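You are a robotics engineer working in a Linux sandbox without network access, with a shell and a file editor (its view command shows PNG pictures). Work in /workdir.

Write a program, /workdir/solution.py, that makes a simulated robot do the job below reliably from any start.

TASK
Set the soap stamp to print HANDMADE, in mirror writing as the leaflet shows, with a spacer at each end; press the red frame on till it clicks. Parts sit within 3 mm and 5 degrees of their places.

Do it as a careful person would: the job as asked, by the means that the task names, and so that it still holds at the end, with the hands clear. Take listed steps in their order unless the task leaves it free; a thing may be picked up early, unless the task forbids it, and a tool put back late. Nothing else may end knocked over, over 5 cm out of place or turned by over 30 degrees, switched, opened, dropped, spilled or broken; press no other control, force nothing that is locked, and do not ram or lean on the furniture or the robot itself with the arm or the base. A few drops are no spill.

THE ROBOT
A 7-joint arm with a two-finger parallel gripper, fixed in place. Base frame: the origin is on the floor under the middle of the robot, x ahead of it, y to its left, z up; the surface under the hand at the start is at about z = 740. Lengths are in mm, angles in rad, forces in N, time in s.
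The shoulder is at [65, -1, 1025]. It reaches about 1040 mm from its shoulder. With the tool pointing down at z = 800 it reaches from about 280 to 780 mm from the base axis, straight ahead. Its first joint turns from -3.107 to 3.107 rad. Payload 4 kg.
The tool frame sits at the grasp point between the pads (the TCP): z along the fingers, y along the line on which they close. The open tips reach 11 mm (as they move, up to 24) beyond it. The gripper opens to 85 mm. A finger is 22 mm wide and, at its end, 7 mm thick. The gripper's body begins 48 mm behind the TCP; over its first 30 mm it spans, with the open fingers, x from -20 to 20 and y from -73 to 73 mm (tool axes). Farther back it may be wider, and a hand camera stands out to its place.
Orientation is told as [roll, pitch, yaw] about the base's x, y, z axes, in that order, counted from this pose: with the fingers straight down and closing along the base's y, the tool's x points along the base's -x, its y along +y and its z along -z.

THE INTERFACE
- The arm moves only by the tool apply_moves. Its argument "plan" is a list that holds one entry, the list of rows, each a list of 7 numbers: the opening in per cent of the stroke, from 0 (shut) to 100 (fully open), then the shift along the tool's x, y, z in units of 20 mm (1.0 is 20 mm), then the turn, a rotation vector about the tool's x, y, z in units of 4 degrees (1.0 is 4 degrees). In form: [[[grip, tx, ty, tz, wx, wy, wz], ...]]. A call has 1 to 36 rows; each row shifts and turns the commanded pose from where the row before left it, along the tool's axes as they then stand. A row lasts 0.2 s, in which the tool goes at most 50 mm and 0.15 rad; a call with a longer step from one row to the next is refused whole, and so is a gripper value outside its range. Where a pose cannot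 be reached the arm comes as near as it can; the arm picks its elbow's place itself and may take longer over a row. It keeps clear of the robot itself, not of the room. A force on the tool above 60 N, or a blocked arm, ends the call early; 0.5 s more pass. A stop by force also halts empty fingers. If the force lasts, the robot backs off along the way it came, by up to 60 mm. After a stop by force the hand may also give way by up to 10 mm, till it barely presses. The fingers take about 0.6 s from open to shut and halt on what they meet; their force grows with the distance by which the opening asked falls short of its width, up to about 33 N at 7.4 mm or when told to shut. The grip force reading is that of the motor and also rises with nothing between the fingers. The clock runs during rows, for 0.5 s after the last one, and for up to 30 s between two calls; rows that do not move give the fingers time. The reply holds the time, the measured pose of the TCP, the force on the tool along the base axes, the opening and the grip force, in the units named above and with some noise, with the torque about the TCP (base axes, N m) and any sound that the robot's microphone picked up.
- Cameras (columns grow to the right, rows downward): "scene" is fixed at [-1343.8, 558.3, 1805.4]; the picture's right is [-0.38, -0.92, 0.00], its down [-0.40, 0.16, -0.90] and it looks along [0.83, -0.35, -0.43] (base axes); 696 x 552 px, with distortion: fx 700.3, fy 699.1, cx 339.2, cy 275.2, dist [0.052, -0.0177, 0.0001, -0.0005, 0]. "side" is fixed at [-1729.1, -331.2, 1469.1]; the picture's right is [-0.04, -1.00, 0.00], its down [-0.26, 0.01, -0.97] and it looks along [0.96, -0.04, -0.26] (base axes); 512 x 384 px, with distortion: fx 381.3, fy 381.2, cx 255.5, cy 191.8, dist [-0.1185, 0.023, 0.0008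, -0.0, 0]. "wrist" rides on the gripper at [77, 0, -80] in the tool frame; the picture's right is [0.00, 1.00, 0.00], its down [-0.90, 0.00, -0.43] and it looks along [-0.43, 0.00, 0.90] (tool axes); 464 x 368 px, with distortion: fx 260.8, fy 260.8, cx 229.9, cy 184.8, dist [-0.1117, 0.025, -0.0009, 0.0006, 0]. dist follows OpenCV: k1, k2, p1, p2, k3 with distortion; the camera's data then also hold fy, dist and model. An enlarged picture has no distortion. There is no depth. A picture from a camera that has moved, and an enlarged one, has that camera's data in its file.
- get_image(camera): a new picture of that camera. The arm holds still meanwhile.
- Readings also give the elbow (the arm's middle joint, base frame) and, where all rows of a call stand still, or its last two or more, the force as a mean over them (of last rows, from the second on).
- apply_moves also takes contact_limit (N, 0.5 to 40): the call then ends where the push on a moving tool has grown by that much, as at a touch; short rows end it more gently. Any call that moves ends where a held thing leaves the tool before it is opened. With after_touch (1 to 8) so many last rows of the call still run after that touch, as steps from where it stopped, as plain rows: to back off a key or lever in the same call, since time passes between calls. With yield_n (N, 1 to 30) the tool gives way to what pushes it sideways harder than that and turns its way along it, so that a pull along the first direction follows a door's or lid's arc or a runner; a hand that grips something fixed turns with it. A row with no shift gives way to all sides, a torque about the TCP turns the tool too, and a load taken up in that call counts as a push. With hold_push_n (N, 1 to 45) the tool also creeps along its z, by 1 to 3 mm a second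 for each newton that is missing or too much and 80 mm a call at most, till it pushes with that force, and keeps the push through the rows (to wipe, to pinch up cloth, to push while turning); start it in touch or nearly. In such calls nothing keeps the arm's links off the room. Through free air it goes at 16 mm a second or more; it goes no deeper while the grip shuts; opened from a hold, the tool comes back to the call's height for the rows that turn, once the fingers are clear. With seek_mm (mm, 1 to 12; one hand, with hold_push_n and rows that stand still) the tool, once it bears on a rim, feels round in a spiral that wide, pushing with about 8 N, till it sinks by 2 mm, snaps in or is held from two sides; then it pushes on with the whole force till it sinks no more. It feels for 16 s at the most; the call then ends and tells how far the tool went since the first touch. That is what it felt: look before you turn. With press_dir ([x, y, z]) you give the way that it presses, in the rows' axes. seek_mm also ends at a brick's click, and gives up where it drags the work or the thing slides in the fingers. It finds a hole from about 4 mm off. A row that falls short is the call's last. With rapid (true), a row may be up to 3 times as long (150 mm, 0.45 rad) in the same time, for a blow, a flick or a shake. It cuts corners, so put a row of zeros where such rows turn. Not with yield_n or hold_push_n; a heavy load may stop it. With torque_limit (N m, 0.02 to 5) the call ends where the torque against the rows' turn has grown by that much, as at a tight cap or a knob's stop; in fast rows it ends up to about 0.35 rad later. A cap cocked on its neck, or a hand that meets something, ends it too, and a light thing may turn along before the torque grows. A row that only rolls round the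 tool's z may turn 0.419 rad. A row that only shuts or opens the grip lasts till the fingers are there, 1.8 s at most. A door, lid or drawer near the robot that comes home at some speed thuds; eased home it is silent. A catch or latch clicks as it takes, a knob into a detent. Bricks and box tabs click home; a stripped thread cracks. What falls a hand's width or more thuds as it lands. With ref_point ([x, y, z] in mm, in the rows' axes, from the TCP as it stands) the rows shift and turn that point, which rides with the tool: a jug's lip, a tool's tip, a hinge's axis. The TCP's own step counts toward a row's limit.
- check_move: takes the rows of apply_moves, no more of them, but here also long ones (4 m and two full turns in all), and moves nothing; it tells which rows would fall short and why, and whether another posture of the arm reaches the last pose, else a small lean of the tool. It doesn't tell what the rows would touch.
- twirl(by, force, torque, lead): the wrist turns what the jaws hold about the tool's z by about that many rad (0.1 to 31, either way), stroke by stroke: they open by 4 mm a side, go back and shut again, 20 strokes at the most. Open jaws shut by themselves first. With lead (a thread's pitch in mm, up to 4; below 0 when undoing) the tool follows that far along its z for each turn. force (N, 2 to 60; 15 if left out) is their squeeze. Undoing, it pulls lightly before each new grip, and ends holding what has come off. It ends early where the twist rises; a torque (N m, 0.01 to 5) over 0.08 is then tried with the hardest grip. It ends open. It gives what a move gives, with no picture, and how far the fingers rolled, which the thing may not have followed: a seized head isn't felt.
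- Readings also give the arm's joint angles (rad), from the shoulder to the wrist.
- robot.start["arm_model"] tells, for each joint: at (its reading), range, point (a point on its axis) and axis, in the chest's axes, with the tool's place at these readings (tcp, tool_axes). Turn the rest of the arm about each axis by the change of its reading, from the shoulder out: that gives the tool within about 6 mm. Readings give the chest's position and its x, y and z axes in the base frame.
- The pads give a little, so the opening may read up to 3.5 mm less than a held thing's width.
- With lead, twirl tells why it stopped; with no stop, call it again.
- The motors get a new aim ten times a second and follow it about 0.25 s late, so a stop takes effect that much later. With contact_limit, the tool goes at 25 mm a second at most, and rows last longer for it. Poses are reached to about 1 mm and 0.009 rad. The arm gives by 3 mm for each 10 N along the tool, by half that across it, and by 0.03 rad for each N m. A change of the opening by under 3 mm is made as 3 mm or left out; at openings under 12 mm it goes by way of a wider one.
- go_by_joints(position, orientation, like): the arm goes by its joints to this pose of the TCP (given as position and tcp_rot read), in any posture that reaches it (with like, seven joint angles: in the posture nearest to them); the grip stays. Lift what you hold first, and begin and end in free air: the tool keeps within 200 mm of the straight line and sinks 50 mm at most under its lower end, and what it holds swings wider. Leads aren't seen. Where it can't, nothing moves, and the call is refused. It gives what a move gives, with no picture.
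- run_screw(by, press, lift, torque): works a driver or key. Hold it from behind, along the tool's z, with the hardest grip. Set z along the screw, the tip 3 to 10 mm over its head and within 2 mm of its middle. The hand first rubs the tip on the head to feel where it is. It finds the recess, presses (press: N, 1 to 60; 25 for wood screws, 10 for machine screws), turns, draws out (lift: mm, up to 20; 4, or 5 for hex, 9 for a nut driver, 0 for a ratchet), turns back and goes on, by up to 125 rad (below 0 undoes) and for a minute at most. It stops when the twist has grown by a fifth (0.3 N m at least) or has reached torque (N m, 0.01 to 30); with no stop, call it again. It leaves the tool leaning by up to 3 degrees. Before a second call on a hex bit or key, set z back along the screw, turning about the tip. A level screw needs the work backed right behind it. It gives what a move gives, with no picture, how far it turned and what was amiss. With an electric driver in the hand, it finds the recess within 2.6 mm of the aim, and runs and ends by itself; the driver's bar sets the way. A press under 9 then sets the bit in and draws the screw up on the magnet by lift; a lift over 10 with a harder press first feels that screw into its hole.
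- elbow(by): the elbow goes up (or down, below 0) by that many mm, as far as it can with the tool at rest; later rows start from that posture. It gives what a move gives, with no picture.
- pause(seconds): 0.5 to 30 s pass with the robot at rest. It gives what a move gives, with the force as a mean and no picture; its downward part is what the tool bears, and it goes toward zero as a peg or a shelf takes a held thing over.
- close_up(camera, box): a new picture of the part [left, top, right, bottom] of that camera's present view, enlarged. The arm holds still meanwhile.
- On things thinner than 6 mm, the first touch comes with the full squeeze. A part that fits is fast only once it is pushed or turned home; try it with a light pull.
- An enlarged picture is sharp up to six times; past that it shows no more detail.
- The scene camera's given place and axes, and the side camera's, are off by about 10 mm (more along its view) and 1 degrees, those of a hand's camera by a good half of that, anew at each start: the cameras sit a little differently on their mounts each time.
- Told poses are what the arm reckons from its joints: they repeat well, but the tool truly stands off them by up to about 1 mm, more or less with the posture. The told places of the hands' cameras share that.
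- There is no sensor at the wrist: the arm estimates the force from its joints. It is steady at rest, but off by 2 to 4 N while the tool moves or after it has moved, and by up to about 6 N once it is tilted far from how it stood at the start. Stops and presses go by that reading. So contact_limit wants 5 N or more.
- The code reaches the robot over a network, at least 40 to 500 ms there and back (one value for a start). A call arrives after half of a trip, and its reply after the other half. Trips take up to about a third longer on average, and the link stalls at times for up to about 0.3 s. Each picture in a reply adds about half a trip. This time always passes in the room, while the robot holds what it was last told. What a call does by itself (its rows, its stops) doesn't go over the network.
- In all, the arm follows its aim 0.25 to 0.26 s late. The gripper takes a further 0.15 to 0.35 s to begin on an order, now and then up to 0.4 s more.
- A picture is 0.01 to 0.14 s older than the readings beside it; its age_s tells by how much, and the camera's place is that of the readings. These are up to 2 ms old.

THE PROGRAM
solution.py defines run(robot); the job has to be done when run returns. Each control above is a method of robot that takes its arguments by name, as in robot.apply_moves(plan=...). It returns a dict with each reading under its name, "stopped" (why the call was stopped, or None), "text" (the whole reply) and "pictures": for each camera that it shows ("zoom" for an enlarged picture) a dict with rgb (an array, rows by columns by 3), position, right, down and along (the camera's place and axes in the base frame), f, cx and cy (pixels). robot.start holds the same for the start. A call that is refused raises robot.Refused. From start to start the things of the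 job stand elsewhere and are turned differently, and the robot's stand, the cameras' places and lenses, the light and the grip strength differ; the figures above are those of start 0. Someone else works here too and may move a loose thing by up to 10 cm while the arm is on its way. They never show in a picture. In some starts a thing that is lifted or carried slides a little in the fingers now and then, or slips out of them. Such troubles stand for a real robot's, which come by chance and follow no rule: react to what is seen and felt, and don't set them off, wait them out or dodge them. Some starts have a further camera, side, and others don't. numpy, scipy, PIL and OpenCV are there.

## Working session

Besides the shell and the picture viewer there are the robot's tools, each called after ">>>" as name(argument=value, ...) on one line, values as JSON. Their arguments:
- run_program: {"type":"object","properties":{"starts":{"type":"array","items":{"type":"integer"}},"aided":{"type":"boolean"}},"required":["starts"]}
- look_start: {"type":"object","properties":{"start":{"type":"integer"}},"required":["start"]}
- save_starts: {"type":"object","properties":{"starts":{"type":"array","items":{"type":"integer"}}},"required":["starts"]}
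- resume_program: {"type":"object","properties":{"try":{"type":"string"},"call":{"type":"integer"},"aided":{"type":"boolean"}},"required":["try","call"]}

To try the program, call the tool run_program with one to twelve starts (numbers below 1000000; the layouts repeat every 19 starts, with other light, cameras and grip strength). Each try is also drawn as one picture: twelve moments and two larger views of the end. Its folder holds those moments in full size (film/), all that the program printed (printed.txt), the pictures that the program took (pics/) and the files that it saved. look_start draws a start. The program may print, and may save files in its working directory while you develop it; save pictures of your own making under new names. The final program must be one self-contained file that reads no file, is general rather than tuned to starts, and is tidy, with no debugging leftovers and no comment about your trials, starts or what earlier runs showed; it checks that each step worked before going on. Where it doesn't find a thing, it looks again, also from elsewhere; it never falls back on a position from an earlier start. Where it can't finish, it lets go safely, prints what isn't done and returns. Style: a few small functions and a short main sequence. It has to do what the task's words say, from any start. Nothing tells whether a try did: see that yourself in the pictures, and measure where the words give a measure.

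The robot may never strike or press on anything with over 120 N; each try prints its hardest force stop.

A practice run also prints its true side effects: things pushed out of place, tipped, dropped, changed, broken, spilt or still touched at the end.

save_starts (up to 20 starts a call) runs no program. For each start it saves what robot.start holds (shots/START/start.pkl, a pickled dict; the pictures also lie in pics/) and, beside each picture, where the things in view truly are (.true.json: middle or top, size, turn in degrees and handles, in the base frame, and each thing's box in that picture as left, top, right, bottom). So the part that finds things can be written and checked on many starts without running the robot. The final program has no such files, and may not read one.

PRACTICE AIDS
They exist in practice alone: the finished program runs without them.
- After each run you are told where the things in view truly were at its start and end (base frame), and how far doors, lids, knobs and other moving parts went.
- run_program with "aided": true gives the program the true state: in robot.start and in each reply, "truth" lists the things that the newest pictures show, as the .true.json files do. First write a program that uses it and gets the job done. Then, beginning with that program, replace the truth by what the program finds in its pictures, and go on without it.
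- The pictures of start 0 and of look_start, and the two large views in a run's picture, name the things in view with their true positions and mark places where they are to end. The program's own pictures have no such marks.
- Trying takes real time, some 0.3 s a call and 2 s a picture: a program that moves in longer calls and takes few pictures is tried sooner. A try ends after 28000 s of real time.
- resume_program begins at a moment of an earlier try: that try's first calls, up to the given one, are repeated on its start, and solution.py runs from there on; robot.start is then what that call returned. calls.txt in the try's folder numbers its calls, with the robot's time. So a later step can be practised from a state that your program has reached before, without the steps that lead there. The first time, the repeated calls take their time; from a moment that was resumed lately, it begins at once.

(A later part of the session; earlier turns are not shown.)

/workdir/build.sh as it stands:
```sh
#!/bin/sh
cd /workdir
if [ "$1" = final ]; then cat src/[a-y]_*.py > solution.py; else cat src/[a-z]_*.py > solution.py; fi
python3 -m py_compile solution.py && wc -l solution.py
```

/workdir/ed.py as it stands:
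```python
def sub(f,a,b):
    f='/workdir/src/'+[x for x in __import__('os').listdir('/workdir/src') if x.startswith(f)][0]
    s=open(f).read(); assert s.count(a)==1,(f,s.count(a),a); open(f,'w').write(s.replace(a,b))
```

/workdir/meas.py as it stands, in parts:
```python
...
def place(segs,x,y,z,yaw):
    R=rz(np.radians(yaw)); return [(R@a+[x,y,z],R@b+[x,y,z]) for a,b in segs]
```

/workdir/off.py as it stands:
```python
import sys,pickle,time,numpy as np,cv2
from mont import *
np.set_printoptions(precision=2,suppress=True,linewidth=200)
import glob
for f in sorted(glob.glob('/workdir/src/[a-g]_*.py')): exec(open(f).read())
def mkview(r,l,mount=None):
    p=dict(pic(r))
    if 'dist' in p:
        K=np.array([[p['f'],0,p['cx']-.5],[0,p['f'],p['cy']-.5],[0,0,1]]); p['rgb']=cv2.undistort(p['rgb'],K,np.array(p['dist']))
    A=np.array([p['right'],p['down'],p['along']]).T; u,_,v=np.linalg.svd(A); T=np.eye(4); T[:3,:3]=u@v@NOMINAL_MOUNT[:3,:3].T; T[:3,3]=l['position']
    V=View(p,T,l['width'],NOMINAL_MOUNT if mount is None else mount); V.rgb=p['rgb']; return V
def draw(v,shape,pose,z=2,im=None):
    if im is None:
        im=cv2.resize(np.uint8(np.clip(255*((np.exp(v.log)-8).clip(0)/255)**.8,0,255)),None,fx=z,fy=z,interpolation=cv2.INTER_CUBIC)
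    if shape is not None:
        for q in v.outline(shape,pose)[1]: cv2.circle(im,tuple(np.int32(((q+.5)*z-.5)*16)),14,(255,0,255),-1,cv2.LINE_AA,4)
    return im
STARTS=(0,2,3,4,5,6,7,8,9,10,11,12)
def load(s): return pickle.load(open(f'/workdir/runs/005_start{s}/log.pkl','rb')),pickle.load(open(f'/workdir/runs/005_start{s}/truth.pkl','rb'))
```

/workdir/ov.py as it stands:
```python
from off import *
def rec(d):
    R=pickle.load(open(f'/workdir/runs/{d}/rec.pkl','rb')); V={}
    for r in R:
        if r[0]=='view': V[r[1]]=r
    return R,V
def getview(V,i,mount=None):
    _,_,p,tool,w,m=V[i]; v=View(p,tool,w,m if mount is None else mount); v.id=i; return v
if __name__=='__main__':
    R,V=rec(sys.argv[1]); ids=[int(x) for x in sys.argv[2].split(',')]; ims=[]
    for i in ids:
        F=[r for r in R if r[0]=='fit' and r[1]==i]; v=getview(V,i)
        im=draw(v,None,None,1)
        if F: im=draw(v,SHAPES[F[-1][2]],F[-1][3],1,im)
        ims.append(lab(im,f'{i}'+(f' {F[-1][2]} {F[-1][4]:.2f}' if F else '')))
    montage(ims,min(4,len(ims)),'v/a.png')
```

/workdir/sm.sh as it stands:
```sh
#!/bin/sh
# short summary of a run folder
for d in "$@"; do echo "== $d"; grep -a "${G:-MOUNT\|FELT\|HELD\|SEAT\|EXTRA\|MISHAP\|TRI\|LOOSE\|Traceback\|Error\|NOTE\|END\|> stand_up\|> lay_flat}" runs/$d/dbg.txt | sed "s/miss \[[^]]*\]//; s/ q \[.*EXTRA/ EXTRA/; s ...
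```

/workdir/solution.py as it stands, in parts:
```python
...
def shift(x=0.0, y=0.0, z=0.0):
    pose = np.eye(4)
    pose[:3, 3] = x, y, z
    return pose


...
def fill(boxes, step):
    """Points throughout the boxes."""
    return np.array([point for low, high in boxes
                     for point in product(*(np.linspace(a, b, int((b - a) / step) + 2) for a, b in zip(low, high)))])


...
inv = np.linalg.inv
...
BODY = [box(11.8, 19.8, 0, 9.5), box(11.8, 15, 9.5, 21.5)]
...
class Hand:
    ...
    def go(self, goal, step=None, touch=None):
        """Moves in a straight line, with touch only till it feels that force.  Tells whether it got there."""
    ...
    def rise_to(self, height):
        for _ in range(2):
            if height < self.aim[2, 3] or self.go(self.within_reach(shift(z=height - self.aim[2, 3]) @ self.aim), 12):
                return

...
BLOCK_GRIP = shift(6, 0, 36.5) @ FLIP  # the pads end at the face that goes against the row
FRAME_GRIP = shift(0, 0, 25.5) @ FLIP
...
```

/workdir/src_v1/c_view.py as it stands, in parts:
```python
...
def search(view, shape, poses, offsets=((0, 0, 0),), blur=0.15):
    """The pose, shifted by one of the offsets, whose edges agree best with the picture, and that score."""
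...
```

```bash
cd /workdir; G='NOTE\|MISHAP\|TRI\|LOOSE\|> stand_up\|> make_room\|> lay_flat\|HELD D\|lower_onto\|EXTRA' W=150 ./sm.sh 033_start112 | grep -v "stopped: \|contact" | head -90
```

```text
== 033_start112
[54] < lower_onto spacer = True
[91] < lower_onto E = True
[112] HELD D [-0. 0.21 0.31 -0. 0.1 0. ] 0.76 at [-27.44 0.35 21.33]
[116] < lower_onto D = True
[139] NOTE DROP A down [539.0, 329.9, 806.4]
[140] MISHAP lower_onto a part slipped out of the fingers [539. 329.9 806.4]
[152] TRI [146, 148, 150, 152] [534.09 333.05 763.93] tilt 1 score 0.73
[152] LOOSE M N L H T block
[154] > stand_up [534.01 332.94 752.93 0.22 0.9 141.13] real 286
[180] TRI [174, 176, 178, 180] [454.74 262.81 750.08] tilt 0 score 0.82
[181] LOOSE M N L H T A
[197] NOTE DROP A over [538.6, 330.4, 820.0]
[198] MISHAP lower_onto a part slipped out of the fingers [538.6 330.4 820. ]
[210] TRI [204, 206, 208, 210] [531.72 331.97 768.07] tilt 23 score 0.78
[210] LOOSE M N L H T block
[212] > stand_up [534.42 335.41 757.98 22.52 -7.85 -37.21] real 406
[219] move 13 7 [524.3 321.7 800.2] F [-1.6, 2.0, 0.4] w 19.5 t 406.7 EXTRA ['stopped in row 13: the force on the tool changed by as much ']
[226] move 13 7 [454.1 265.2 786.2] F [-0.3, 0.7, 1.6] w 9.1 t 422.1 EXTRA ['stopped in row 12: the force on the tool changed by as much ']
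[238] TRI [232, 234, 236, 238] [454.79 264.29 749.72] tilt 0 score 0.83
[239] LOOSE M N L H T A
[252] move 5 [459.5 267.1 821.3] F [-0.1, 0.5, 0.0] w 0.0 t 479.9 EXTRA ['stopped in row 5: the held thing left the tool; the commande']
[252] MISHAP take a part slipped out of the fingers [459.5 267.1 821.3]
[265] TRI [259, 261, 263, 265] [469.3 277.67 744.94] tilt 89 score 0.83
[265] LOOSE M N L H T block
[265] > stand_up [461.39 270.02 744.72 -34.23 83.93 34.47] real 539
[291] TRI [285, 287, 289, 291] [393.26 286.05 744.17] tilt 92 score 0.85
[291] LOOSE M N L H T block
[315] TRI [309, 311, 313, 315] [396.36 282.75 749.76] tilt 1 score 0.81
[316] LOOSE M N L H T A
[337] < lower_onto A = True
[362] < lower_onto M = True
[389] HELD D [-1.65 0.37 -6.4 0. 4.27 -0. ] 0.50 at [ 7.75 -1.47 13.88]
[392] move 13 7 [556.3 316.4 811.6] F [0.0, 0.5, 2.9] w 14.0 t 786.7 EXTRA ['stopped in row 5: the force on the tool changed by as much a']
[392] < lower_onto D = False
[398] HELD D [ 0.78 1.22 -7.94 0. -2.41 -0. ] 0.56 at [11.32 1.5 20.19]
[401] move 13 7 [558.1 314.1 810.5] F [-0.5, 1.2, 0.9] w 14.0 t 797.6 EXTRA ['stopped in row 6: the force on the tool changed by as much a']
[401] < lower_onto D = False
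[407] HELD D [ 0.8 1.15 -8.37 -0. -2.26 -0. ] 0.53 at [ 8.62 -0.92 20.39]
[410] move 13 7 [557.5 313.5 810.5] F [0.0, 0.8, 1.4] w 14.0 t 808.4 EXTRA ['stopped in row 6: the force on the tool changed by as much a']
[410] < lower_onto D = False
[416] HELD D [ 0.81 1.24 -8.11 -0. -2.54 -0. ] 0.51 at [ 8.41 0.72 20.92]
[419] move 13 7 [558.5 315. 810.3] F [-0.2, 1.2, 2.3] w 14.0 t 819.1 EXTRA ['stopped in row 6: the force on the tool changed by as much a']
[419] < lower_onto D = False
[425] HELD D [ 0.79 1.24 -7.82 -0. -2.91 -0. ] 0.61 at [ 7.95 -1.44 20.78]
[428] move 13 7 [557.4 312.6 810.3] F [0.4, 1.0, 1.6] w 14.0 t 829.7 EXTRA ['stopped in row 6: the force on the tool changed by as much a']
[428] < lower_onto D = False
[429] MISHAP insert the D does not go into the slot [556.7 312.5 829.8]
[432] move 13 7 [786.9 101.8 790.2] F [-0.1, 1.3, 1.3] w 12.5 t 840.2 EXTRA ['stopped in row 10: the force on the tool changed by as much ']
[434] MISHAP put_down something is in the way of a part [784.5 100.5 821.8]
[449] TRI [441, 445, 447, 449] [549.61 321.31 758.5 ] tilt 91 score 0.81
[449] LOOSE N L H T A block
[455] TRI [443, 451, 453, 455] [560.77 313.78 759.63] tilt 128 score 0.39
[455] LOOSE N L H T A block
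[460] move 25 [783.8 78.4 902.1] F [-0.1, 1.6, 1.1] w 85.3 t 915.2 EXTRA ['out of reach, approached as far as the arm can: row 7 (row 7']
[465] TRI [459, 461, 463, 465] [785.42 107.25 754.16] tilt 0 score 0.80
[466] LOOSE N L H T A block D
[466] > stand_up [540.82 327.92 758.71 107.17 -35.03 104.64] real 970
[468] > make_room [540.82 327.92 758.71 107.17 -35.03 104.64] real 975
[468] > stand_up [540.33 328.74 753.2 0. 0. -38.01] real 975
[479] MISHAP take the fingers missed a part [546.4 323.7 822.2]
[493] TRI [485, 489, 491, 493] [549.56 321.53 758.38] tilt 91 score 0.84
[493] LOOSE N L H T A D block
[499] TRI [487, 495, 497, 499] [558. 315.54 762.79] tilt 120 score 0.33
[499] LOOSE N L H T A D block
[501] > stand_up [540.9 328.31 758.58 30.58 87.13 -29.17] real 1052
[503] > make_room [540.9 328.31 758.58 30.58 87.13 -29.17] real 1056
[524] TRI [516, 520, 522, 524] [567.79 306.76 758.23] tilt 91 score 0.84
[524] LOOSE N L H T A D block
[530] TRI [518, 526, 528, 530] [578.4 298.13 759.31] tilt 132 score 0.46
[530] LOOSE N L H T A D block
[530] > stand_up [559.02 313.41 758.4 106.8 -35.71 105.09] real 1124
[556] TRI [550, 552, 554, 556] [454.39 263.74 744.76] tilt 90 score 0.85
[556] LOOSE N L H T A D block
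[580] TRI [574, 576, 578, 580] [452.25 266.38 750.29] tilt 0 score 0.82
[581] LOOSE N L H T A D M
[595] move 6 [546.6 323.7 821.4] F [-0.1, 1.6, 0.7] w 0.0 t 1265.1 EXTRA ['stopped in row 6: the held thing left the tool; the commande']
[595] MISHAP insert a part slipped out of the fingers [546.6 323.7 821.4]
[607] TRI [601, 603, 605, 607] [544.4 325.56 763.74] tilt 1 score 0.79
[607] LOOSE N L H T A D block
[609] > stand_up [544.27 325.72 752.74 1.03 0.3 49.79] real 1323
[635] TRI [629, 631, 633, 635] [454.56 263.77 749.96] tilt 0 score 0.81
[636] LOOSE N L H T A D M
[657] < lower_onto M = True
[678] HELD D [-0. 0.25 -1.14 -0. -1.41 -0. ] 0.78 at [ 8.22 -0.28 19.37]
[682] < lower_onto D = True
[707] < lower_onto N = True
[732] < lower_onto A = True
[757] < lower_onto H = True
[785] < lower_onto spacer = True
```

```bash
cd /workdir; python3 ov.py 033_start112 389,398,407,678; sed -n '/^\[37[5-9]\]/p;/^\[38[0-9]\]/p;/^\[39[0-8]\]/p' runs/033_start112/dbg.txt | sed 's/ q \[.*\]//; s/  */ /g' | cut -c1-150; cat > q7.py <<'E'
import sys,glob,re,numpy as np
for d in sorted(glob.glob('runs/0[23]*')):
    if int(d[5:8])<20: continue
    try: L=open(d+'/dbg.txt',errors='ignore').read().split('\n')
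    except FileNotFoundError: continue
    for i,l in enumerate(L):
        m=re.search(r'\[(\d+)\] HELD (\w+) +\[([^\]]*)\] ([\d.-]+)',l)
        if m and m[2]!='frame':
            v=np.array(m[3].split(),float)
            if abs(v[2])>3 or abs(v[4])>5 or float(m[4])<0.62:
                nxt=next((x for x in L[i:] if '< lower_onto' in x or 'MISHAP' in x),'')
                print(d[5:],m[1],m[2],v[[0,1,2,4]],m[4],nxt.split()[-1] if 'MISHAP' not in nxt else 'mishap')
E
python3 q7.py | tail -60
```

```text
[375] < read_block v375 [781.75 106.49 742.7 0. 0. 0. ] 9 = (D [781.45 105.99 742.7 0. 0. -53. ])
[375] < best_spot v373 759.20 (13 13) = ([919.75 10.49 759.2 0. 0. 0. ] 0.28)
[375] < find_block D = (D [781.45 105.99 742.7 0. 0. -53. ])
[375] > pick D [781.45 105.99 742.7 0. 0. -53. ] real 766
[376] move 8 [803.9 71.2 863.2] miss [-0.3 0. 0.76 -0.11 0.02 -0.11] F [-1.0, 1.3, -0.1] w 26.5 t 760.7
[377] < settle (v377) D [781.45 105.99 742.7 0. 0. -53. ] = ([783.35 107.19 742.7 0. 0. -52.34] 0.85)
[378] move 3 [786.3 101.3 816.3] miss [-0.46 0.08 0.86 -0.01 -0.12 0.14] F [-0.3, 0.9, 0.4] w 26.5 t 762.6
[379] < settle (v377 v379) D [783.35 107.19 742.7 0. 0. -52.34] = ([783.6 107.13 741.75 0. 0. -52.39] 0.88)
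[379] > take [787.26 102.38 778.25 79.45 161.52 -0. ] [ 6. 0. 36.5 -0. -180. -0. ] 12.50 real 771
[380] move 8 7 [786.4 101.8 792.7] miss [ 0.05 0.32 -0.47 0.01 -0.06 0.09] F [-0.3, 2.3, 0.2] w 26.5 t 766.1
[381] move 13 7 [786. 101.8 778.3] miss [ 0.31 -0.12 -0.1 0.01 -0.06 0.09] F [0.5, 2.5, 0.6] w 26.5 t 769.4
[382] move 4 [786.1 101.9 778.2] miss [ 0.33 0.01 0.01 0.01 -0.06 0.09] F [0.5, 2.7, 0.4] w 26.5 t 771.0
[383] move 3 [786.3 101.9 778.8] miss [ 0.21 0.21 -0.58 0.01 -0.06 0.09] F [0.5, 2.4, 1.7] w 15.1 t 772.9
[384] move 3 12 [786.5 101.2 786.9] miss [-0.47 -0.06 -0.7 -0.11 -0.12 0.09] F [0.3, 2.4, 2.2] w 14.8 t 774.4
[385] move 4 [785.3 101.1 821.2] miss [ 0.18 -0.8 0.41 0.09 -0.12 0.09] F [-0.5, 1.3, 0.4] w 14.0 t 776.0
[385] > insert D real 783
[386] move 15 [546.6 323.7 823.1] miss [ 0.18 -0.12 -1.4 -0. -0.11 -0.04] F [1.1, 1.1, 1.2] w 14.0 t 779.8
[387] < settle (v387) stamp [546.03 324.3 763.2 0. 0. -38.03] = ([546.05 324.34 763.2 0. 0. -38.21] 0.88)
[388] move 2 [557.1 313.6 820. ] miss [-0.68 -1.6 0.7 0.29 -0.17 -0.11] F [1.9, -0.3, 1.6] w 14.0 t 781.4
[389] HELD D [-1.65 0.37 -6.4 0. 4.27 -0. ] 0.50 at [ 7.75 -1.47 13.88]
[390] move 2 [555.5 316. 824.3] miss [ 0.52 -0.33 0.22 0.2 0.25 -0.34] F [0.4, 1.2, -0.4] w 14.0 t 783.1
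[391] move 5 7 [555.9 316.4 811.6] miss [ 0.28 0.28 -1.07 0.1 0.25 -0.22] F [0.2, 0.9, 3.0] w 14.0 t 784.9
[392] move 13 7 [556.3 316.4 811.6] miss [ -1. 0.48 -15.01 0.16 0.25 -0.22] F [0.0, 0.5, 2.9] w 14.0 t 786.7
[392] < lower_onto D = False
[393] move 3 [555.5 315.6 826.8] miss [ 0.23 -1.12 1.29 0.21 0.25 -0.28] F [0.5, 1.3, -0.7] w 14.0 t 788.1
[394] move 2 [546.4 323.5 821.7] miss [ 0.2 -0.44 0. 0. 0.11 -0.11] F [1.1, 0.4, 0.3] w 14.0 t 789.3
[395] < settle (v395) stamp [546.05 324.34 763.2 0. 0. -38.21] = ([545.88 324.48 763.2 0. 0. -38.26] 0.89)
[396] move 2 [546.9 323.7 827.8] miss [-0.13 0.16 -0.25 -0. -0.02 -0.09] F [0.5, 0.9, -0.3] w 14.0 t 790.9
[397] move 2 [556.6 316.6 828.1] miss [-0.24 0.32 -0.53 0.17 -0.03 -0.04] F [-0.2, 0.5, 0.4] w 14.0 t 792.0
[398] HELD D [ 0.78 1.22 -7.94 0. -2.41 -0. ] 0.56 at [11.32 1.5 20.19]
021_start21 293 spacer [ 1.84 -0.05  0.18 -5.86] 0.43 True
021_start33 168 M [ 0.   -0.14 -6.95  1.13] 0.80 True
027_start45 308 spacer [-0.    0.03  2.15  0.1 ] 0.54 True
027_start57 308 spacer [-0.   -0.31  1.41  0.52] 0.61 True
029_start89 76 spacer [-0.    0.05 -4.45 -0.44] 0.58 True
030_start97 294 spacer [0.   0.4  3.38 0.39] 0.58 True
030_start99 55 spacer [ 0.   -0.29  1.6   0.62] 0.59 True
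033_start109 358 spacer [0.   0.09 0.96 0.73] 0.61 True
033_start112 50 spacer [-0.    0.27  0.54  1.15] 0.50 True
033_start112 389 D [-1.65  0.37 -6.4   4.27] 0.50 False
033_start112 398 D [ 0.78  1.22 -7.94 -2.41] 0.56 False
033_start112 407 D [ 0.8   1.15 -8.37 -2.26] 0.53 False
033_start112 416 D [ 0.81  1.24 -8.11 -2.54] 0.51 False
033_start112 425 D [ 0.79  1.24 -7.82 -2.91] 0.61 False
033_start112 781 spacer [ 0.    0.28  1.77 -0.52] 0.59 True
```

View /workdir/v/a.png

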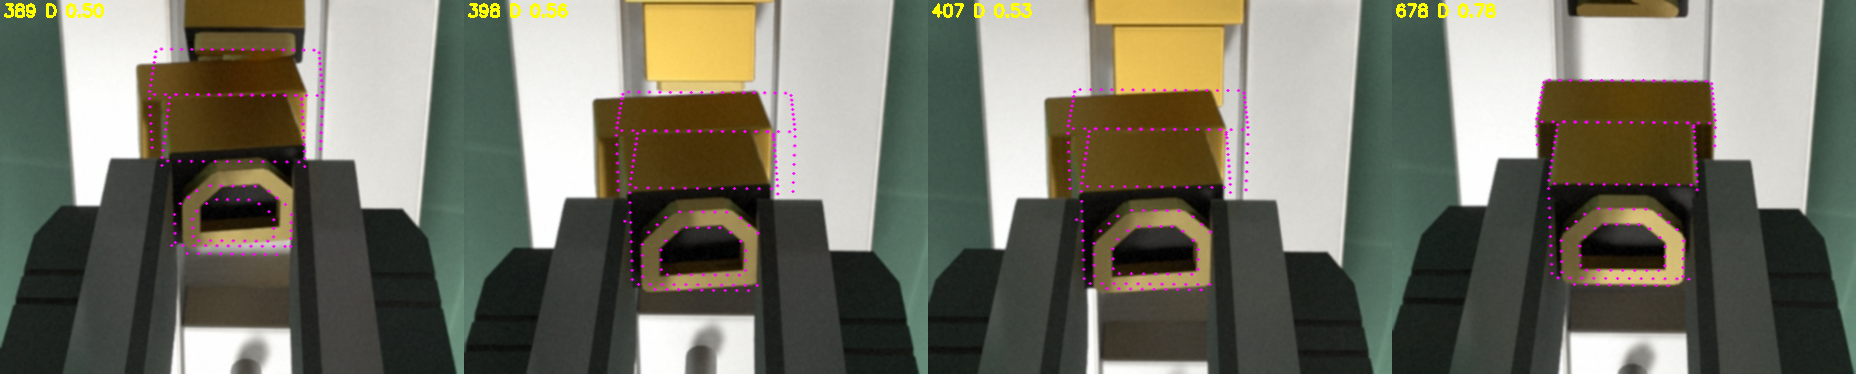

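```bash
cd /workdir; python3 - <<'E'
from ed import sub
sub('g','''BODY_POINTS = fill(BODY, 1)
''','''CLEARANCE = 27  # a part carried so high over the stamp clears the type even if it has slid in the fingers
BODY_POINTS = fill(BODY, 1)
''')
sub('g','hand.rise_to(bench.stamp[2, 3] + 22 + max(held[2, 3], 25))','hand.rise_to(bench.stamp[2, 3] + CLEARANCE + max(held[2, 3], 25))')
sub('g','over = bench.stamp @ shift(*place[:2], 21)','over = bench.stamp @ shift(*place[:2], CLEARANCE)')
sub('g','hand.go(over @ shift(z=-3) @ inv(hand.held))','hand.go(bench.stamp @ shift(*place[:2], 18) @ inv(hand.held))')
sub('g','[shift(min(entry, -5), 0, 22) @ BLOCK_GRIP]','[shift(min(entry, -5), 0, CLEARANCE) @ BLOCK_GRIP]')
sub('g','hand.rise_to(bench.stamp[2, 3] + 22 + hand.held[2, 3])','hand.rise_to(bench.stamp[2, 3] + CLEARANCE + hand.held[2, 3])')
sub('g','[shift(6, y, 24) @ FRAME_GRIP for y in (16, -16)]','[shift(6, y, CLEARANCE) @ FRAME_GRIP for y in (16, -16)]')
sub('g','''            break
        hand.rise_to(bench.stamp[2, 3] + 50)''','''            break
        hand.rise_to(bench.stamp[2, 3] + CLEARANCE + hand.held[2, 3])''')
E
./build.sh; grep -n "CLEARANCE" solution.py | cut -c1-140
```

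```text
1280 solution.py
837:CLEARANCE = 27  # a part carried so high over the stamp clears the type even if it has slid in the fingers
866:    hand.rise_to(bench.stamp[2, 3] + CLEARANCE + max(held[2, 3], 25))
926:    over = bench.stamp @ shift(*place[:2], CLEARANCE)
1081:        measure_stamp(hand, bench, [shift(min(entry, -5), 0, CLEARANCE) @ BLOCK_GRIP], BODY)
1091:        hand.rise_to(bench.stamp[2, 3] + CLEARANCE + hand.held[2, 3])
1167:        measure_stamp(hand, bench, [shift(6, y, CLEARANCE) @ FRAME_GRIP for y in (16, -16)], FRAME_BOXES)
1174:        hand.rise_to(bench.stamp[2, 3] + CLEARANCE + hand.held[2, 3])
```

>>> run_program(starts=[113,114,115,116,117,118,119,120,121,122,123,124])

```text
start 113: the program ran to its end; ended at 832 s after 480 calls; force stops 0; side effects: none; picture: runs/034_start113/film.png
truly, at the start (base frame, mm): steel stamp block middle [446.0, 373.0, 755.0], turned 85.0 degrees; letter e block middle [623.0, 208.0, 756.0], turned -54.0 degrees; letter d block middle [580.0, 176.0, 756.0], turned -54.0 degrees; letter a block middle [630.0, 109.0, 756.0], turned -54.0 degrees; letter m block middle [573.0, 276.0, 756.0], turned -54.0 degrees; letter d block middle [673.0, 141.0, 756.0], turned -54.0 degrees; letter n block middle [530.0, 244.0, 756.0], turned -54.0 degrees; letter a block middle [648.0, 174.0, 756.0], turned -54.0 degrees; letter h block middle [605.0, 142.0, 756.0], turned -54.0 degrees; blank spacer middle [245.0, 571.0, 755.0], turned -40.0 degrees; blank spacer middle [291.0, 532.0, 755.0], turned -40.0 degrees; red keeper frame middle [303.0, 594.0, 749.0], turned -40.0 degrees; letter t block middle [555.0, 210.0, 756.0], turned -54.0 degrees; type tray middle [601.0, 192.0, 745.0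], turned -54.0 degrees; letter l block middle [598.0, 242.0, 756.0], turned -54.0 degrees
truly, at the end (base frame, mm): steel stamp block middle [446.0, 373.0, 755.0], turned 85.0 degrees; letter e block middle [450.0, 414.0, 766.0], turned -96.0 degrees; letter d block middle [449.0, 402.0, 766.0], turned -96.0 degrees; letter a block middle [444.0, 343.0, 766.0], turned -96.0 degrees; letter m block middle [447.0, 378.0, 766.0], turned -96.0 degrees; letter d block middle [446.0, 367.0, 766.0], turned -96.0 degrees; letter n block middle [445.0, 355.0, 766.0], turned -96.0 degrees; letter a block middle [448.0, 390.0, 766.0], turned -96.0 degrees; letter h block middle [443.0, 331.0, 766.0], turned -96.0 degrees; blank spacer middle [441.0, 319.0, 765.0], turned -96.0 degrees; blank spacer middle [452.0, 425.0, 765.0], turned -96.0 degrees; red keeper frame middle [446.0, 373.0, 769.0], turned -95.0 degrees; letter t block middle [555.0, 210.0, 756.0], turned -54.0 degrees; letter l block middle [598.0, 242.0, 756.0], turned -54.0 degrees; type tray middle [601.0, 192.0, 745.0], turned -54.0 degrees; leaflet middle [589.0, 625.0, 873.0], turned -58.0 degrees
Trying again: a part slipped out of the fingers

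start 114: the program ran to its end; ended at 3034 s after 1852 calls; force stops 1, the hardest at 60 N; side effects: none; picture: runs/034_start114/film.png
truly, at the start (base frame, mm): steel stamp block middle [389.0, 411.0, 755.0], turned 54.0 degrees; letter e block middle [568.0, 228.0, 756.0], turned -34.0 degrees; letter d block middle [538.0, 183.0, 756.0], turned -34.0 degrees; letter a block middle [608.0, 136.0, 756.0], turned -34.0 degrees; letter m block middle [499.0, 274.0, 756.0], turned -34.0 degrees; letter d block middle [638.0, 181.0, 756.0], turned -34.0 degrees; letter n block middle [469.0, 230.0, 756.0], turned -34.0 degrees; letter a block middle [603.0, 204.0, 756.0], turned -34.0 degrees; letter h block middle [573.0, 159.0, 756.0], turned -34.0 degrees; blank spacer middle [167.0, 492.0, 755.0], turned -50.0 degrees; blank spacer middle [206.0, 446.0, 755.0], turned -50.0 degrees; red keeper frame middle [228.0, 505.0, 749.0], turned -50.0 degrees; frame tray middle [209.0, 489.0, 745.0], turned -50.0 degrees; letter t block middle [503.0, 206.0, 756.0], turned -34.0 degrees; leaflet middle [558.0, 587.0, 873.0], turned -38.0 degrees; letter l block middle [534.0, 251.0, 756.0], turned -34.0 degrees
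truly, at the end (base frame, mm): steel stamp block middle [350.0, 338.0, 755.0], turned 54.0 degrees; letter e block middle [375.0, 372.0, 766.0], turned -126.0 degrees; letter d block middle [368.0, 362.0, 766.0], turned -126.0 degrees; letter a block middle [332.0, 314.0, 766.0], turned -126.0 degrees; letter m block middle [353.0, 342.0, 766.0], turned -126.0 degrees; letter d block middle [346.0, 333.0, 766.0], turned -126.0 degrees; letter n block middle [339.0, 323.0, 766.0], turned -126.0 degrees; letter a block middle [361.0, 353.0, 766.0], turned -126.0 degrees; letter h block middle [325.0, 304.0, 766.0], turned -126.0 degrees; blank spacer middle [318.0, 294.0, 765.0], turned -126.0 degrees; blank spacer middle [382.0, 381.0, 765.0], turned -126.0 degrees; red keeper frame middle [350.0, 338.0, 769.0], turned -126.0 degrees; letter t block middle [503.0, 206.0, 756.0], turned -34.0 degrees; letter l block middle [534.0, 251.0, 756.0], turned -34.0 degrees; frame tray middle [209.0, 489.0, 745.0], turned -50.0 degrees; type tray middle [553.0, 205.0, 745.0], turned -34.0 degrees
Trying again: a part slipped out of the fingers
Trying again: the frame does not click on
Trying again: the frame does not click on
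Trying again: the frame does not click on
Trying again: the frame does not click on
Trying again: the frame does not click on
Trying again: the frame does not click on
Trying again: the frame does not click on
Trying again: the frame does not click on
Trying again: the frame does not click on
Trying again: the frame does not click on
Trying again: the frame does not click on
Trying again: the frame does not click on
Trying again: the frame does not click on
Trying again: the frame does not click on
Trying again: the frame does not click on
Trying again: the frame does not click on
Trying again: the frame does not click on
Trying again: the frame does not click on
Trying again: the frame does not click on
Not done: too much went wrong; 10 of 10 blocks are set and the frame is not on

start 115: the program ran to its end; ended at 594 s after 401 calls; force stops 0; side effects: none; picture: runs/034_start115/film.png
truly, at the start (base frame, mm): steel stamp block middle [518.0, 280.0, 755.0], turned 123.0 degrees; letter e block middle [696.0, 129.0, 756.0], turned -49.0 degrees; letter d block middle [655.0, 94.0, 756.0], turned -49.0 degrees; letter a block middle [710.0, 30.0, 756.0], turned -49.0 degrees; letter m block middle [641.0, 193.0, 756.0], turned -49.0 degrees; letter d block middle [751.0, 65.0, 756.0], turned -49.0 degrees; letter n block middle [600.0, 157.0, 756.0], turned -49.0 degrees; letter a block middle [723.0, 97.0, 756.0], turned -49.0 degrees; letter h block middle [682.0, 62.0, 756.0], turned -49.0 degrees; blank spacer middle [341.0, 457.0, 755.0], turned -34.0 degrees; blank spacer middle [391.0, 424.0, 755.0], turned -34.0 degrees; red keeper frame middle [396.0, 487.0, 749.0], turned -34.0 degrees; letter t block middle [628.0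, 126.0, 756.0], turned -49.0 degrees; type tray middle [675.0, 111.0, 745.0], turned -49.0 degrees; letter l block middle [669.0, 161.0, 756.0], turned -49.0 degrees
truly, at the end (base frame, mm): steel stamp block middle [518.0, 281.0, 755.0], turned 123.0 degrees; letter e block middle [496.0, 315.0, 766.0], turned -58.0 degrees; letter d block middle [502.0, 305.0, 766.0], turned -58.0 degrees; letter a block middle [534.0, 255.0, 766.0], turned -58.0 degrees; letter m block middle [515.0, 285.0, 766.0], turned -58.0 degrees; letter d block middle [521.0, 275.0, 766.0], turned -58.0 degrees; letter n block middle [528.0, 265.0, 766.0], turned -58.0 degrees; letter a block middle [508.0, 295.0, 766.0], turned -58.0 degrees; letter h block middle [540.0, 245.0, 766.0], turned -58.0 degrees; blank spacer middle [547.0, 235.0, 765.0], turned -57.0 degrees; blank spacer middle [489.0, 325.0, 765.0], turned -58.0 degrees; red keeper frame middle [518.0, 281.0, 769.0], turned -57.0 degrees; letter t block middle [628.0, 126.0, 756.0], turned -49.0 degrees; letter l block middle [668.0, 161.0, 756.0], turned -49.0 degrees; frame tray middle [382.0, 466.0, 745.0], turned -34.0 degrees; type tray middle [675.0, 111.0, 745.0], turned -49.0 degrees

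start 116: the program ran to its end; ended at 617 s after 400 calls; force stops 0; side effects: none; picture: runs/034_start116/film.png
truly, at the start (base frame, mm): steel stamp block middle [486.0, 402.0, 755.0], turned 48.0 degrees; letter e block middle [660.0, 253.0, 756.0], turned -45.0 degrees; letter d block middle [622.0, 215.0, 756.0], turned -45.0 degrees; letter a block middle [682.0, 156.0, 756.0], turned -45.0 degrees; letter m block middle [601.0, 313.0, 756.0], turned -45.0 degrees; letter d block middle [720.0, 194.0, 756.0], turned -45.0 degrees; letter n block middle [563.0, 274.0, 756.0], turned -45.0 degrees; letter a block middle [690.0, 223.0, 756.0], turned -45.0 degrees; letter h block middle [652.0, 185.0, 756.0], turned -45.0 degrees; blank spacer middle [257.0, 534.0, 755.0], turned -50.0 degrees; blank spacer middle [295.0, 487.0, 755.0], turned -50.0 degrees; red keeper frame middle [318.0, 546.0, 749.0], turned -50.0 degrees; letter t block middle [593.0, 245.0, 756.0], turned -45.0 degrees; letter l block middle [631.0, 283.0, 756.0], turned -45.0 degrees; type tray middle [641.0, 234.0, 745.0], turned -45.0 degrees; frame tray middle [299.0, 530.0, 745.0], turned -50.0 degrees
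truly, at the end (base frame, mm): steel stamp block middle [487.0, 403.0, 755.0], turned 48.0 degrees; letter e block middle [515.0, 434.0, 766.0], turned -132.0 degrees; letter d block middle [507.0, 425.0, 766.0], turned -132.0 degrees; letter a block middle [467.0, 381.0, 766.0], turned -132.0 degrees; letter m block middle [491.0, 408.0, 766.0], turned -132.0 degrees; letter d block middle [483.0, 399.0, 766.0], turned -132.0 degrees; letter n block middle [476.0, 390.0, 766.0], turned -132.0 degrees; letter a block middle [499.0, 417.0, 766.0], turned -132.0 degrees; letter h block middle [460.0, 372.0, 766.0], turned -132.0 degrees; blank spacer middle [451.0, 363.0, 765.0], turned -132.0 degrees; blank spacer middle [523.0, 443.0, 765.0], turned -132.0 degrees; red keeper frame middle [487.0, 403.0, 769.0], turned -132.0 degrees; letter l block middle [631.0, 283.0, 756.0], turned -45.0 degrees; letter t block middle [593.0, 245.0, 756.0], turned -45.0 degrees; frame tray middle [299.0, 530.0, 745.0], turned -50.0 degrees; type tray middle [641.0, 234.0, 745.0], turned -45.0 degrees

start 117: the program ran to its end; ended at 747 s after 429 calls; force stops 0; side effects: none; picture: runs/034_start117/film.png
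truly, at the start (base frame, mm): steel stamp block middle [515.0, 426.0, 755.0], turned 120.0 degrees; letter e block middle [674.0, 251.0, 756.0], turned -45.0 degrees; letter d block middle [636.0, 212.0, 756.0], turned -45.0 degrees; letter a block middle [696.0, 153.0, 756.0], turned -45.0 degrees; letter m block middle [615.0, 310.0, 756.0], turned -45.0 degrees; letter d block middle [734.0, 191.0, 756.0], turned -45.0 degrees; letter n block middle [577.0, 272.0, 756.0], turned -45.0 degrees; letter a block middle [704.0, 221.0, 756.0], turned -45.0 degrees; letter h block middle [666.0, 183.0, 756.0], turned -45.0 degrees; blank spacer middle [230.0, 560.0, 755.0], turned -44.0 degrees; blank spacer middle [273.0, 518.0, 755.0], turned -44.0 degrees; red keeper frame middle [290.0, 579.0, 749.0], turned -44.0 degrees; letter t block middle [607.0, 242.0, 756.0], turned -45.0 degrees; type tray middle [655.0, 231.0, 745.0], turned -45.0 degrees; letter l block middle [645.0, 280.0, 756.0], turned -45.0 degrees
truly, at the end (base frame, mm): steel stamp block middle [515.0, 426.0, 755.0], turned 120.0 degrees; letter e block middle [496.0, 461.0, 766.0], turned -60.0 degrees; letter d block middle [501.0, 451.0, 766.0], turned -60.0 degrees; letter a block middle [531.0, 400.0, 766.0], turned -60.0 degrees; letter m block middle [513.0, 430.0, 766.0], turned -60.0 degrees; letter d block middle [519.0, 420.0, 766.0], turned -60.0 degrees; letter n block middle [525.0, 410.0, 766.0], turned -60.0 degrees; letter a block middle [508.0, 441.0, 766.0], turned -60.0 degrees; letter h block middle [537.0, 389.0, 766.0], turned -60.0 degrees; blank spacer middle [543.0, 379.0, 765.0], turned -60.0 degrees; blank spacer middle [490.0, 472.0, 765.0], turned -60.0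 degrees; red keeper frame middle [515.0, 426.0, 769.0], turned -60.0 degrees; letter l block middle [645.0, 280.0, 756.0], turned -45.0 degrees; letter t block middle [607.0, 242.0, 756.0], turned -45.0 degrees; leaflet middle [702.0, 609.0, 873.0], turned -47.0 degrees; type tray middle [655.0, 231.0, 745.0], turned -45.0 degrees
Trying again: the spacer is not where it was

start 118: the program ran to its end; ended at 658 s after 398 calls; force stops 0; side effects: none; picture: runs/034_start118/film.png
truly, at the start (base frame, mm): steel stamp block middle [441.0, 374.0, 755.0], turned -125.0 degrees; letter e block middle [621.0, 130.0, 756.0], turned -54.0 degrees; letter d block middle [577.0, 98.0, 756.0], turned -54.0 degrees; letter a block middle [626.0, 30.0, 756.0], turned -54.0 degrees; letter m block middle [572.0, 198.0, 756.0], turned -54.0 degrees; letter d block middle [670.0, 61.0, 756.0], turned -54.0 degrees; letter n block middle [528.0, 167.0, 756.0], turned -54.0 degrees; letter a block middle [645.0, 95.0, 756.0], turned -54.0 degrees; letter h block middle [601.0, 64.0, 756.0], turned -54.0 degrees; blank spacer middle [211.0, 477.0, 755.0], turned -35.0 degrees; blank spacer middle [260.0, 442.0, 755.0], turned -35.0 degrees; red keeper frame middle [267.0, 504.0, 749.0], turned -35.0 degrees; letter t block middle [553.0, 132.0, 756.0], turned -54.0 degrees; leaflet middle [617.0, 553.0, 873.0], turned -41.0 degrees; letter l block middle [597.0, 164.0, 756.0], turned -54.0 degrees; frame tray middle [253.0, 484.0, 745.0], turned -35.0 degrees
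truly, at the end (base frame, mm): steel stamp block middle [443.0, 376.0, 755.0], turned -125.0 degrees; letter e block middle [467.0, 410.0, 766.0], turned -125.0 degrees; letter d block middle [460.0, 400.0, 766.0], turned -125.0 degrees; letter a block middle [426.0, 352.0, 766.0], turned -125.0 degrees; letter m block middle [447.0, 381.0, 766.0], turned -125.0 degrees; letter d block middle [440.0, 371.0, 766.0], turned -125.0 degrees; letter n block middle [433.0, 362.0, 766.0], turned -125.0 degrees; letter a block middle [454.0, 391.0, 766.0], turned -125.0 degrees; letter h block middle [419.0, 343.0, 766.0], turned -125.0 degrees; blank spacer middle [412.0, 331.0, 765.0], turned -125.0 degrees; blank spacer middle [474.0, 420.0, 765.0], turned -125.0 degrees; red keeper frame middle [443.0, 376.0, 769.0], turned -125.0 degrees; leaflet middle [617.0, 553.0, 873.0], turned -41.0 degrees; frame tray middle [253.0, 484.0, 745.0], turned -35.0 degrees; letter l block middle [597.0, 164.0, 756.0], turned -54.0 degrees; letter t block middle [553.0, 132.0, 756.0], turned -54.0 degrees

start 119: the program ran to its end; ended at 644 s after 429 calls; force stops 0; side effects: none; picture: runs/034_start119/film.png
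truly, at the start (base frame, mm): steel stamp block middle [540.0, 348.0, 755.0], turned -34.0 degrees; letter e block middle [701.0, 143.0, 756.0], turned -48.0 degrees; letter d block middle [661.0, 106.0, 756.0], turned -48.0 degrees; letter a block middle [717.0, 44.0, 756.0], turned -48.0 degrees; letter m block middle [644.0, 205.0, 756.0], turned -48.0 degrees; letter d block middle [757.0, 81.0, 756.0], turned -48.0 degrees; letter n block middle [604.0, 168.0, 756.0], turned -48.0 degrees; letter a block middle [729.0, 112.0, 756.0], turned -48.0 degrees; letter h block middle [689.0, 75.0, 756.0], turned -48.0 degrees; blank spacer middle [308.0, 465.0, 755.0], turned -24.0 degrees; blank spacer middle [362.0, 441.0, 755.0], turned -24.0 degrees; red keeper frame middle [357.0, 503.0, 749.0], turned -24.0 degrees; letter t block middle [632.0, 137.0, 756.0], turned -48.0 degrees; type tray middle [681.0, 124.0, 745.0], turned -48.0 degrees; letter l block middle [672.0, 174.0, 756.0], turned -48.0 degrees
truly, at the end (base frame, mm): steel stamp block middle [540.0, 348.0, 755.0], turned -34.0 degrees; letter e block middle [506.0, 372.0, 766.0], turned -35.0 degrees; letter d block middle [516.0, 365.0, 766.0], turned -35.0 degrees; letter a block middle [565.0, 332.0, 766.0], turned -35.0 degrees; letter m block middle [536.0, 352.0, 766.0], turned -35.0 degrees; letter d block middle [545.0, 345.0, 766.0], turned -35.0 degrees; letter n block middle [555.0, 338.0, 766.0], turned -35.0 degrees; letter a block middle [526.0, 359.0, 766.0], turned -35.0 degrees; letter h block middle [575.0, 325.0, 766.0], turned -35.0 degrees; blank spacer middle [586.0, 318.0, 765.0], turned -35.0 degrees; blank spacer middle [497.0, 379.0, 765.0], turned -35.0 degrees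; red keeper frame middle [540.0, 348.0, 769.0], turned -34.0 degrees; leaflet middle [730.0, 515.0, 873.0], turned -43.0 degrees; letter l block middle [672.0, 174.0, 756.0], turned -48.0 degrees; letter t block middle [632.0, 137.0, 756.0], turned -48.0 degrees; frame tray middle [347.0, 480.0, 745.0], turned -24.0 degrees
Trying again: a part slipped out of the fingers

start 120: the program ran to its end; ended at 564 s after 400 calls; force stops 0; side effects: none; picture: runs/034_start120/film.png
truly, at the start (base frame, mm): steel stamp block middle [438.0, 405.0, 755.0], turned 64.0 degrees; letter e block middle [589.0, 256.0, 756.0], turned -37.0 degrees; letter d block middle [556.0, 213.0, 756.0], turned -37.0 degrees; letter a block middle [623.0, 162.0, 756.0], turned -37.0 degrees; letter m block middle [522.0, 307.0, 756.0], turned -37.0 degrees; letter d block middle [656.0, 205.0, 756.0], turned -37.0 degrees; letter n block middle [490.0, 264.0, 756.0], turned -37.0 degrees; letter a block middle [623.0, 230.0, 756.0], turned -37.0 degrees; letter h block middle [590.0, 187.0, 756.0], turned -37.0 degrees; blank spacer middle [196.0, 551.0, 755.0], turned -62.0 degrees; blank spacer middle [224.0, 498.0, 755.0], turned -62.0 degrees; red keeper frame middle [258.0, 551.0, 749.0], turned -62.0 degrees; letter t block middle [523.0, 238.0, 756.0], turned -37.0 degrees; letter l block middle [556.0, 281.0, 756.0], turned -37.0 degrees; type tray middle [573.0, 234.0, 745.0], turned -37.0 degrees; frame tray middle [236.0, 539.0, 745.0], turned -62.0 degrees
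truly, at the end (base frame, mm): steel stamp block middle [439.0, 405.0, 755.0], turned 64.0 degrees; letter e block middle [457.0, 441.0, 766.0], turned -116.0 degrees; letter d block middle [452.0, 431.0, 766.0], turned -116.0 degrees; letter a block middle [426.0, 377.0, 766.0], turned -116.0 degrees; letter m block middle [441.0, 409.0, 766.0], turned -116.0 degrees; letter d block middle [436.0, 399.0, 766.0], turned -116.0 degrees; letter n block middle [431.0, 388.0, 766.0], turned -116.0 degrees; letter a block middle [446.0, 420.0, 766.0], turned -116.0 degrees; letter h block middle [421.0, 367.0, 766.0], turned -116.0 degrees; blank spacer middle [415.0, 356.0, 765.0], turned -116.0 degrees; blank spacer middle [462.0, 452.0, 765.0], turned -116.0 degrees; red keeper frame middle [439.0, 405.0, 769.0], turned -116.0 degrees; letter l block middle [556.0, 281.0, 756.0], turned -37.0 degrees; letter t block middle [523.0, 238.0, 756.0], turned -37.0 degrees; type tray middle [573.0, 234.0, 745.0], turned -37.0 degrees; leaflet middle [585.0, 634.0, 873.0], turned -57.0 degrees

start 121: the program ran to its end; ended at 562 s after 393 calls; force stops 0; side effects: none; picture: runs/034_start121/film.png
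truly, at the start (base frame, mm): steel stamp block middle [468.0, 321.0, 755.0], turned 38.0 degrees; letter e block middle [658.0, 174.0, 756.0], turned -53.0 degrees; letter d block middle [615.0, 141.0, 756.0], turned -53.0 degrees; letter a block middle [666.0, 75.0, 756.0], turned -53.0 degrees; letter m block middle [607.0, 241.0, 756.0], turned -53.0 degrees; letter d block middle [709.0, 108.0, 756.0], turned -53.0 degrees; letter n block middle [564.0, 208.0, 756.0], turned -53.0 degrees; letter a block middle [684.0, 141.0, 756.0], turned -53.0 degrees; letter h block middle [641.0, 108.0, 756.0], turned -53.0 degrees; blank spacer middle [303.0, 484.0, 755.0], turned -36.0 degrees; blank spacer middle [351.0, 448.0, 755.0], turned -36.0 degrees; red keeper frame middle [359.0, 511.0, 749.0], turned -36.0 degrees; frame tray middle [345.0, 490.0, 745.0], turned -36.0 degrees
truly, at the end (base frame, mm): steel stamp block middle [469.0, 321.0, 755.0], turned 38.0 degrees; letter e block middle [501.0, 347.0, 766.0], turned -141.0 degrees; letter d block middle [492.0, 339.0, 766.0], turned -141.0 degrees; letter a block middle [446.0, 303.0, 766.0], turned -141.0 degrees; letter m block middle [473.0, 325.0, 766.0], turned -141.0 degrees; letter d block middle [464.0, 317.0, 766.0], turned -141.0 degrees; letter n block middle [455.0, 310.0, 766.0], turned -141.0 degrees; letter a block middle [483.0, 332.0, 766.0], turned -141.0 degrees; letter h block middle [437.0, 295.0, 766.0], turned -141.0 degrees; blank spacer middle [427.0, 287.0, 765.0], turned -142.0 degrees; blank spacer middle [510.0, 354.0, 765.0], turned -141.0 degrees; red keeper frame middle [469.0, 321.0, 769.0], turned -142.0 degrees; letter t block middle [590.0, 175.0, 756.0], turned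 -53.0 degrees; letter l block middle [633.0, 208.0, 756.0], turned -53.0 degrees; frame tray middle [345.0, 490.0, 745.0], turned -36.0 degrees; type tray middle [637.0, 158.0, 745.0], turned -53.0 degrees

start 122: the program ran to its end; ended at 641 s after 473 calls; force stops 0; side effects: none; picture: runs/034_start122/film.png
truly, at the start (base frame, mm): steel stamp block middle [455.0, 543.0, 755.0], turned -166.0 degrees; letter e block middle [623.0, 343.0, 756.0], turned -51.0 degrees; letter d block middle [581.0, 308.0, 756.0], turned -51.0 degrees; letter a block middle [634.0, 243.0, 756.0], turned -51.0 degrees; letter m block middle [570.0, 408.0, 756.0], turned -51.0 degrees; letter d block middle [676.0, 278.0, 756.0], turned -51.0 degrees; letter n block middle [528.0, 374.0, 756.0], turned -51.0 degrees; letter a block middle [649.0, 310.0, 756.0], turned -51.0 degrees; letter h block middle [607.0, 276.0, 756.0], turned -51.0 degrees; blank spacer middle [248.0, 663.0, 755.0], turned -30.0 degrees; blank spacer middle [300.0, 632.0, 755.0], turned -30.0 degrees; red keeper frame middle [302.0, 695.0, 749.0], turned -30.0 degrees; frame tray middle [289.0, 673.0, 745.0], turned -30.0 degrees; washcloth middle [112.0, 843.0, 761.0], its own corners [[184.0, 836.0, 743.0], [80.0, 817.0, 743.0], [-19.0, 874.0, 749.0], [197.0, 935.0, 745.0]], 40% lying open
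truly, at the end (base frame, mm): steel stamp block middle [456.0, 484.0, 755.0], turned -164.0 degrees; letter e block middle [416.0, 473.0, 766.0], turned 16.0 degrees; letter d block middle [428.0, 476.0, 766.0], turned 16.0 degrees; letter a block middle [485.0, 492.0, 766.0], turned 16.0 degrees; letter m block middle [450.0, 482.0, 766.0], turned 16.0 degrees; letter d block middle [462.0, 486.0, 766.0], turned 16.0 degrees; letter n block middle [473.0, 489.0, 766.0], turned 16.0 degrees; letter a block middle [439.0, 479.0, 766.0], turned 16.0 degrees; letter h block middle [496.0, 496.0, 766.0], turned 16.0 degrees; blank spacer middle [508.0, 499.0, 765.0], turned 16.0 degrees; blank spacer middle [405.0, 470.0, 765.0], turned 16.0 degrees; red keeper frame middle [456.0, 484.0, 769.0], turned 16.0 degrees; letter t block middle [554.0, 341.0, 756.0], turned -51.0 degrees; letter l block middle [596.0, 375.0, 756.0], turned -51.0 degrees; type tray middle [602.0, 326.0, 745.0], turned -51.0 degrees; frame tray middle [290.0, 674.0, 745.0], turned -30.0 degrees
Trying again: the hand did not get where it should

start 123: the program ran to its end; ended at 621 s after 400 calls; force stops 0; side effects: none; picture: runs/034_start123/film.png
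truly, at the start (base frame, mm): steel stamp block middle [456.0, 363.0, 755.0], turned 77.0 degrees; letter e block middle [665.0, 177.0, 756.0], turned -45.0 degrees; letter d block middle [626.0, 139.0, 756.0], turned -45.0 degrees; letter a block middle [686.0, 79.0, 756.0], turned -45.0 degrees; letter m block middle [605.0, 236.0, 756.0], turned -45.0 degrees; letter d block middle [724.0, 117.0, 756.0], turned -45.0 degrees; letter n block middle [567.0, 198.0, 756.0], turned -45.0 degrees; letter a block middle [694.0, 147.0, 756.0], turned -45.0 degrees; letter h block middle [656.0, 109.0, 756.0], turned -45.0 degrees; blank spacer middle [279.0, 522.0, 755.0], turned -33.0 degrees; blank spacer middle [330.0, 490.0, 755.0], turned -33.0 degrees; red keeper frame middle [334.0, 552.0, 749.0], turned -33.0 degrees; frame tray middle [321.0, 531.0, 745.0], turned -33.0 degrees; washcloth middle [148.0, 666.0, 761.0], its own corners [[220.0, 659.0, 743.0], [115.0, 640.0, 743.0], [17.0, 698.0, 749.0], [233.0, 758.0, 745.0]], 40% lying open
truly, at the end (base frame, mm): steel stamp block middle [456.0, 364.0, 755.0], turned 77.0 degrees; letter e block middle [466.0, 404.0, 766.0], turned -103.0 degrees; letter d block middle [463.0, 392.0, 766.0], turned -103.0 degrees; letter a block middle [450.0, 335.0, 766.0], turned -103.0 degrees; letter m block middle [458.0, 369.0, 766.0], turned -103.0 degrees; letter d block middle [455.0, 358.0, 766.0], turned -103.0 degrees; letter n block middle [452.0, 346.0, 766.0], turned -103.0 degrees; letter a block middle [460.0, 381.0, 766.0], turned -103.0 degrees; letter h block middle [447.0, 323.0, 766.0], turned -103.0 degrees; blank spacer middle [444.0, 311.0, 765.0], turned -103.0 degrees; blank spacer middle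 [468.0, 415.0, 765.0], turned -103.0 degrees; red keeper frame middle [456.0, 364.0, 769.0], turned -103.0 degrees; frame tray middle [321.0, 531.0, 745.0], turned -33.0 degrees; letter l block middle [635.0, 206.0, 756.0], turned -45.0 degrees; letter t block middle [597.0, 168.0, 756.0], turned -45.0 degrees; leaflet middle [717.0, 522.0, 873.0], turned -61.0 degrees

start 124: the program ran to its end; ended at 616 s after 395 calls; force stops 0; side effects: none; picture: runs/034_start124/film.png
truly, at the start (base frame, mm): steel stamp block middle [443.0, 397.0, 755.0], turned -123.0 degrees; letter e block middle [618.0, 207.0, 756.0], turned -50.0 degrees; letter d block middle [577.0, 172.0, 756.0], turned -50.0 degrees; letter a block middle [631.0, 108.0, 756.0], turned -50.0 degrees; letter m block middle [564.0, 271.0, 756.0], turned -50.0 degrees; letter d block middle [672.0, 142.0, 756.0], turned -50.0 degrees; letter n block middle [523.0, 236.0, 756.0], turned -50.0 degrees; letter a block middle [645.0, 175.0, 756.0], turned -50.0 degrees; letter h block middle [604.0, 140.0, 756.0], turned -50.0 degrees; blank spacer middle [261.0, 515.0, 755.0], turned -47.0 degrees; blank spacer middle [302.0, 471.0, 755.0], turned -47.0 degrees; red keeper frame middle [321.0, 531.0, 749.0], turned -47.0 degrees; letter t block middle [550.0, 204.0, 756.0], turned -50.0 degrees; letter l block middle [591.0, 239.0, 756.0], turned -50.0 degrees; type tray middle [597.0, 189.0, 745.0], turned -50.0 degrees; leaflet middle [616.0, 604.0, 873.0], turned -43.0 degrees
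truly, at the end (base frame, mm): steel stamp block middle [443.0, 397.0, 755.0], turned -123.0 degrees; letter e block middle [466.0, 433.0, 766.0], turned -123.0 degrees; letter d block middle [460.0, 423.0, 766.0], turned -123.0 degrees; letter a block middle [427.0, 373.0, 766.0], turned -123.0 degrees; letter m block middle [447.0, 403.0, 766.0], turned -123.0 degrees; letter d block middle [441.0, 393.0, 766.0], turned -123.0 degrees; letter n block middle [434.0, 383.0, 766.0], turned -123.0 degrees; letter a block middle [453.0, 413.0, 766.0], turned -123.0 degrees; letter h block middle [421.0, 363.0, 766.0], turned -123.0 degrees; blank spacer middle [414.0, 352.0, 765.0], turned -123.0 degrees; blank spacer middle [472.0, 443.0, 765.0], turned -123.0 degrees; red keeper frame middle [443.0, 397.0, 769.0], turned -123.0 degrees; frame tray middle [303.0, 514.0, 745.0], turned -47.0 degrees; letter l block middle [591.0, 239.0, 756.0], turned -50.0 degrees; letter t block middle [550.0, 204.0, 756.0], turned -50.0 degrees; leaflet middle [616.0, 604.0, 873.0], turned -43.0 degrees
```

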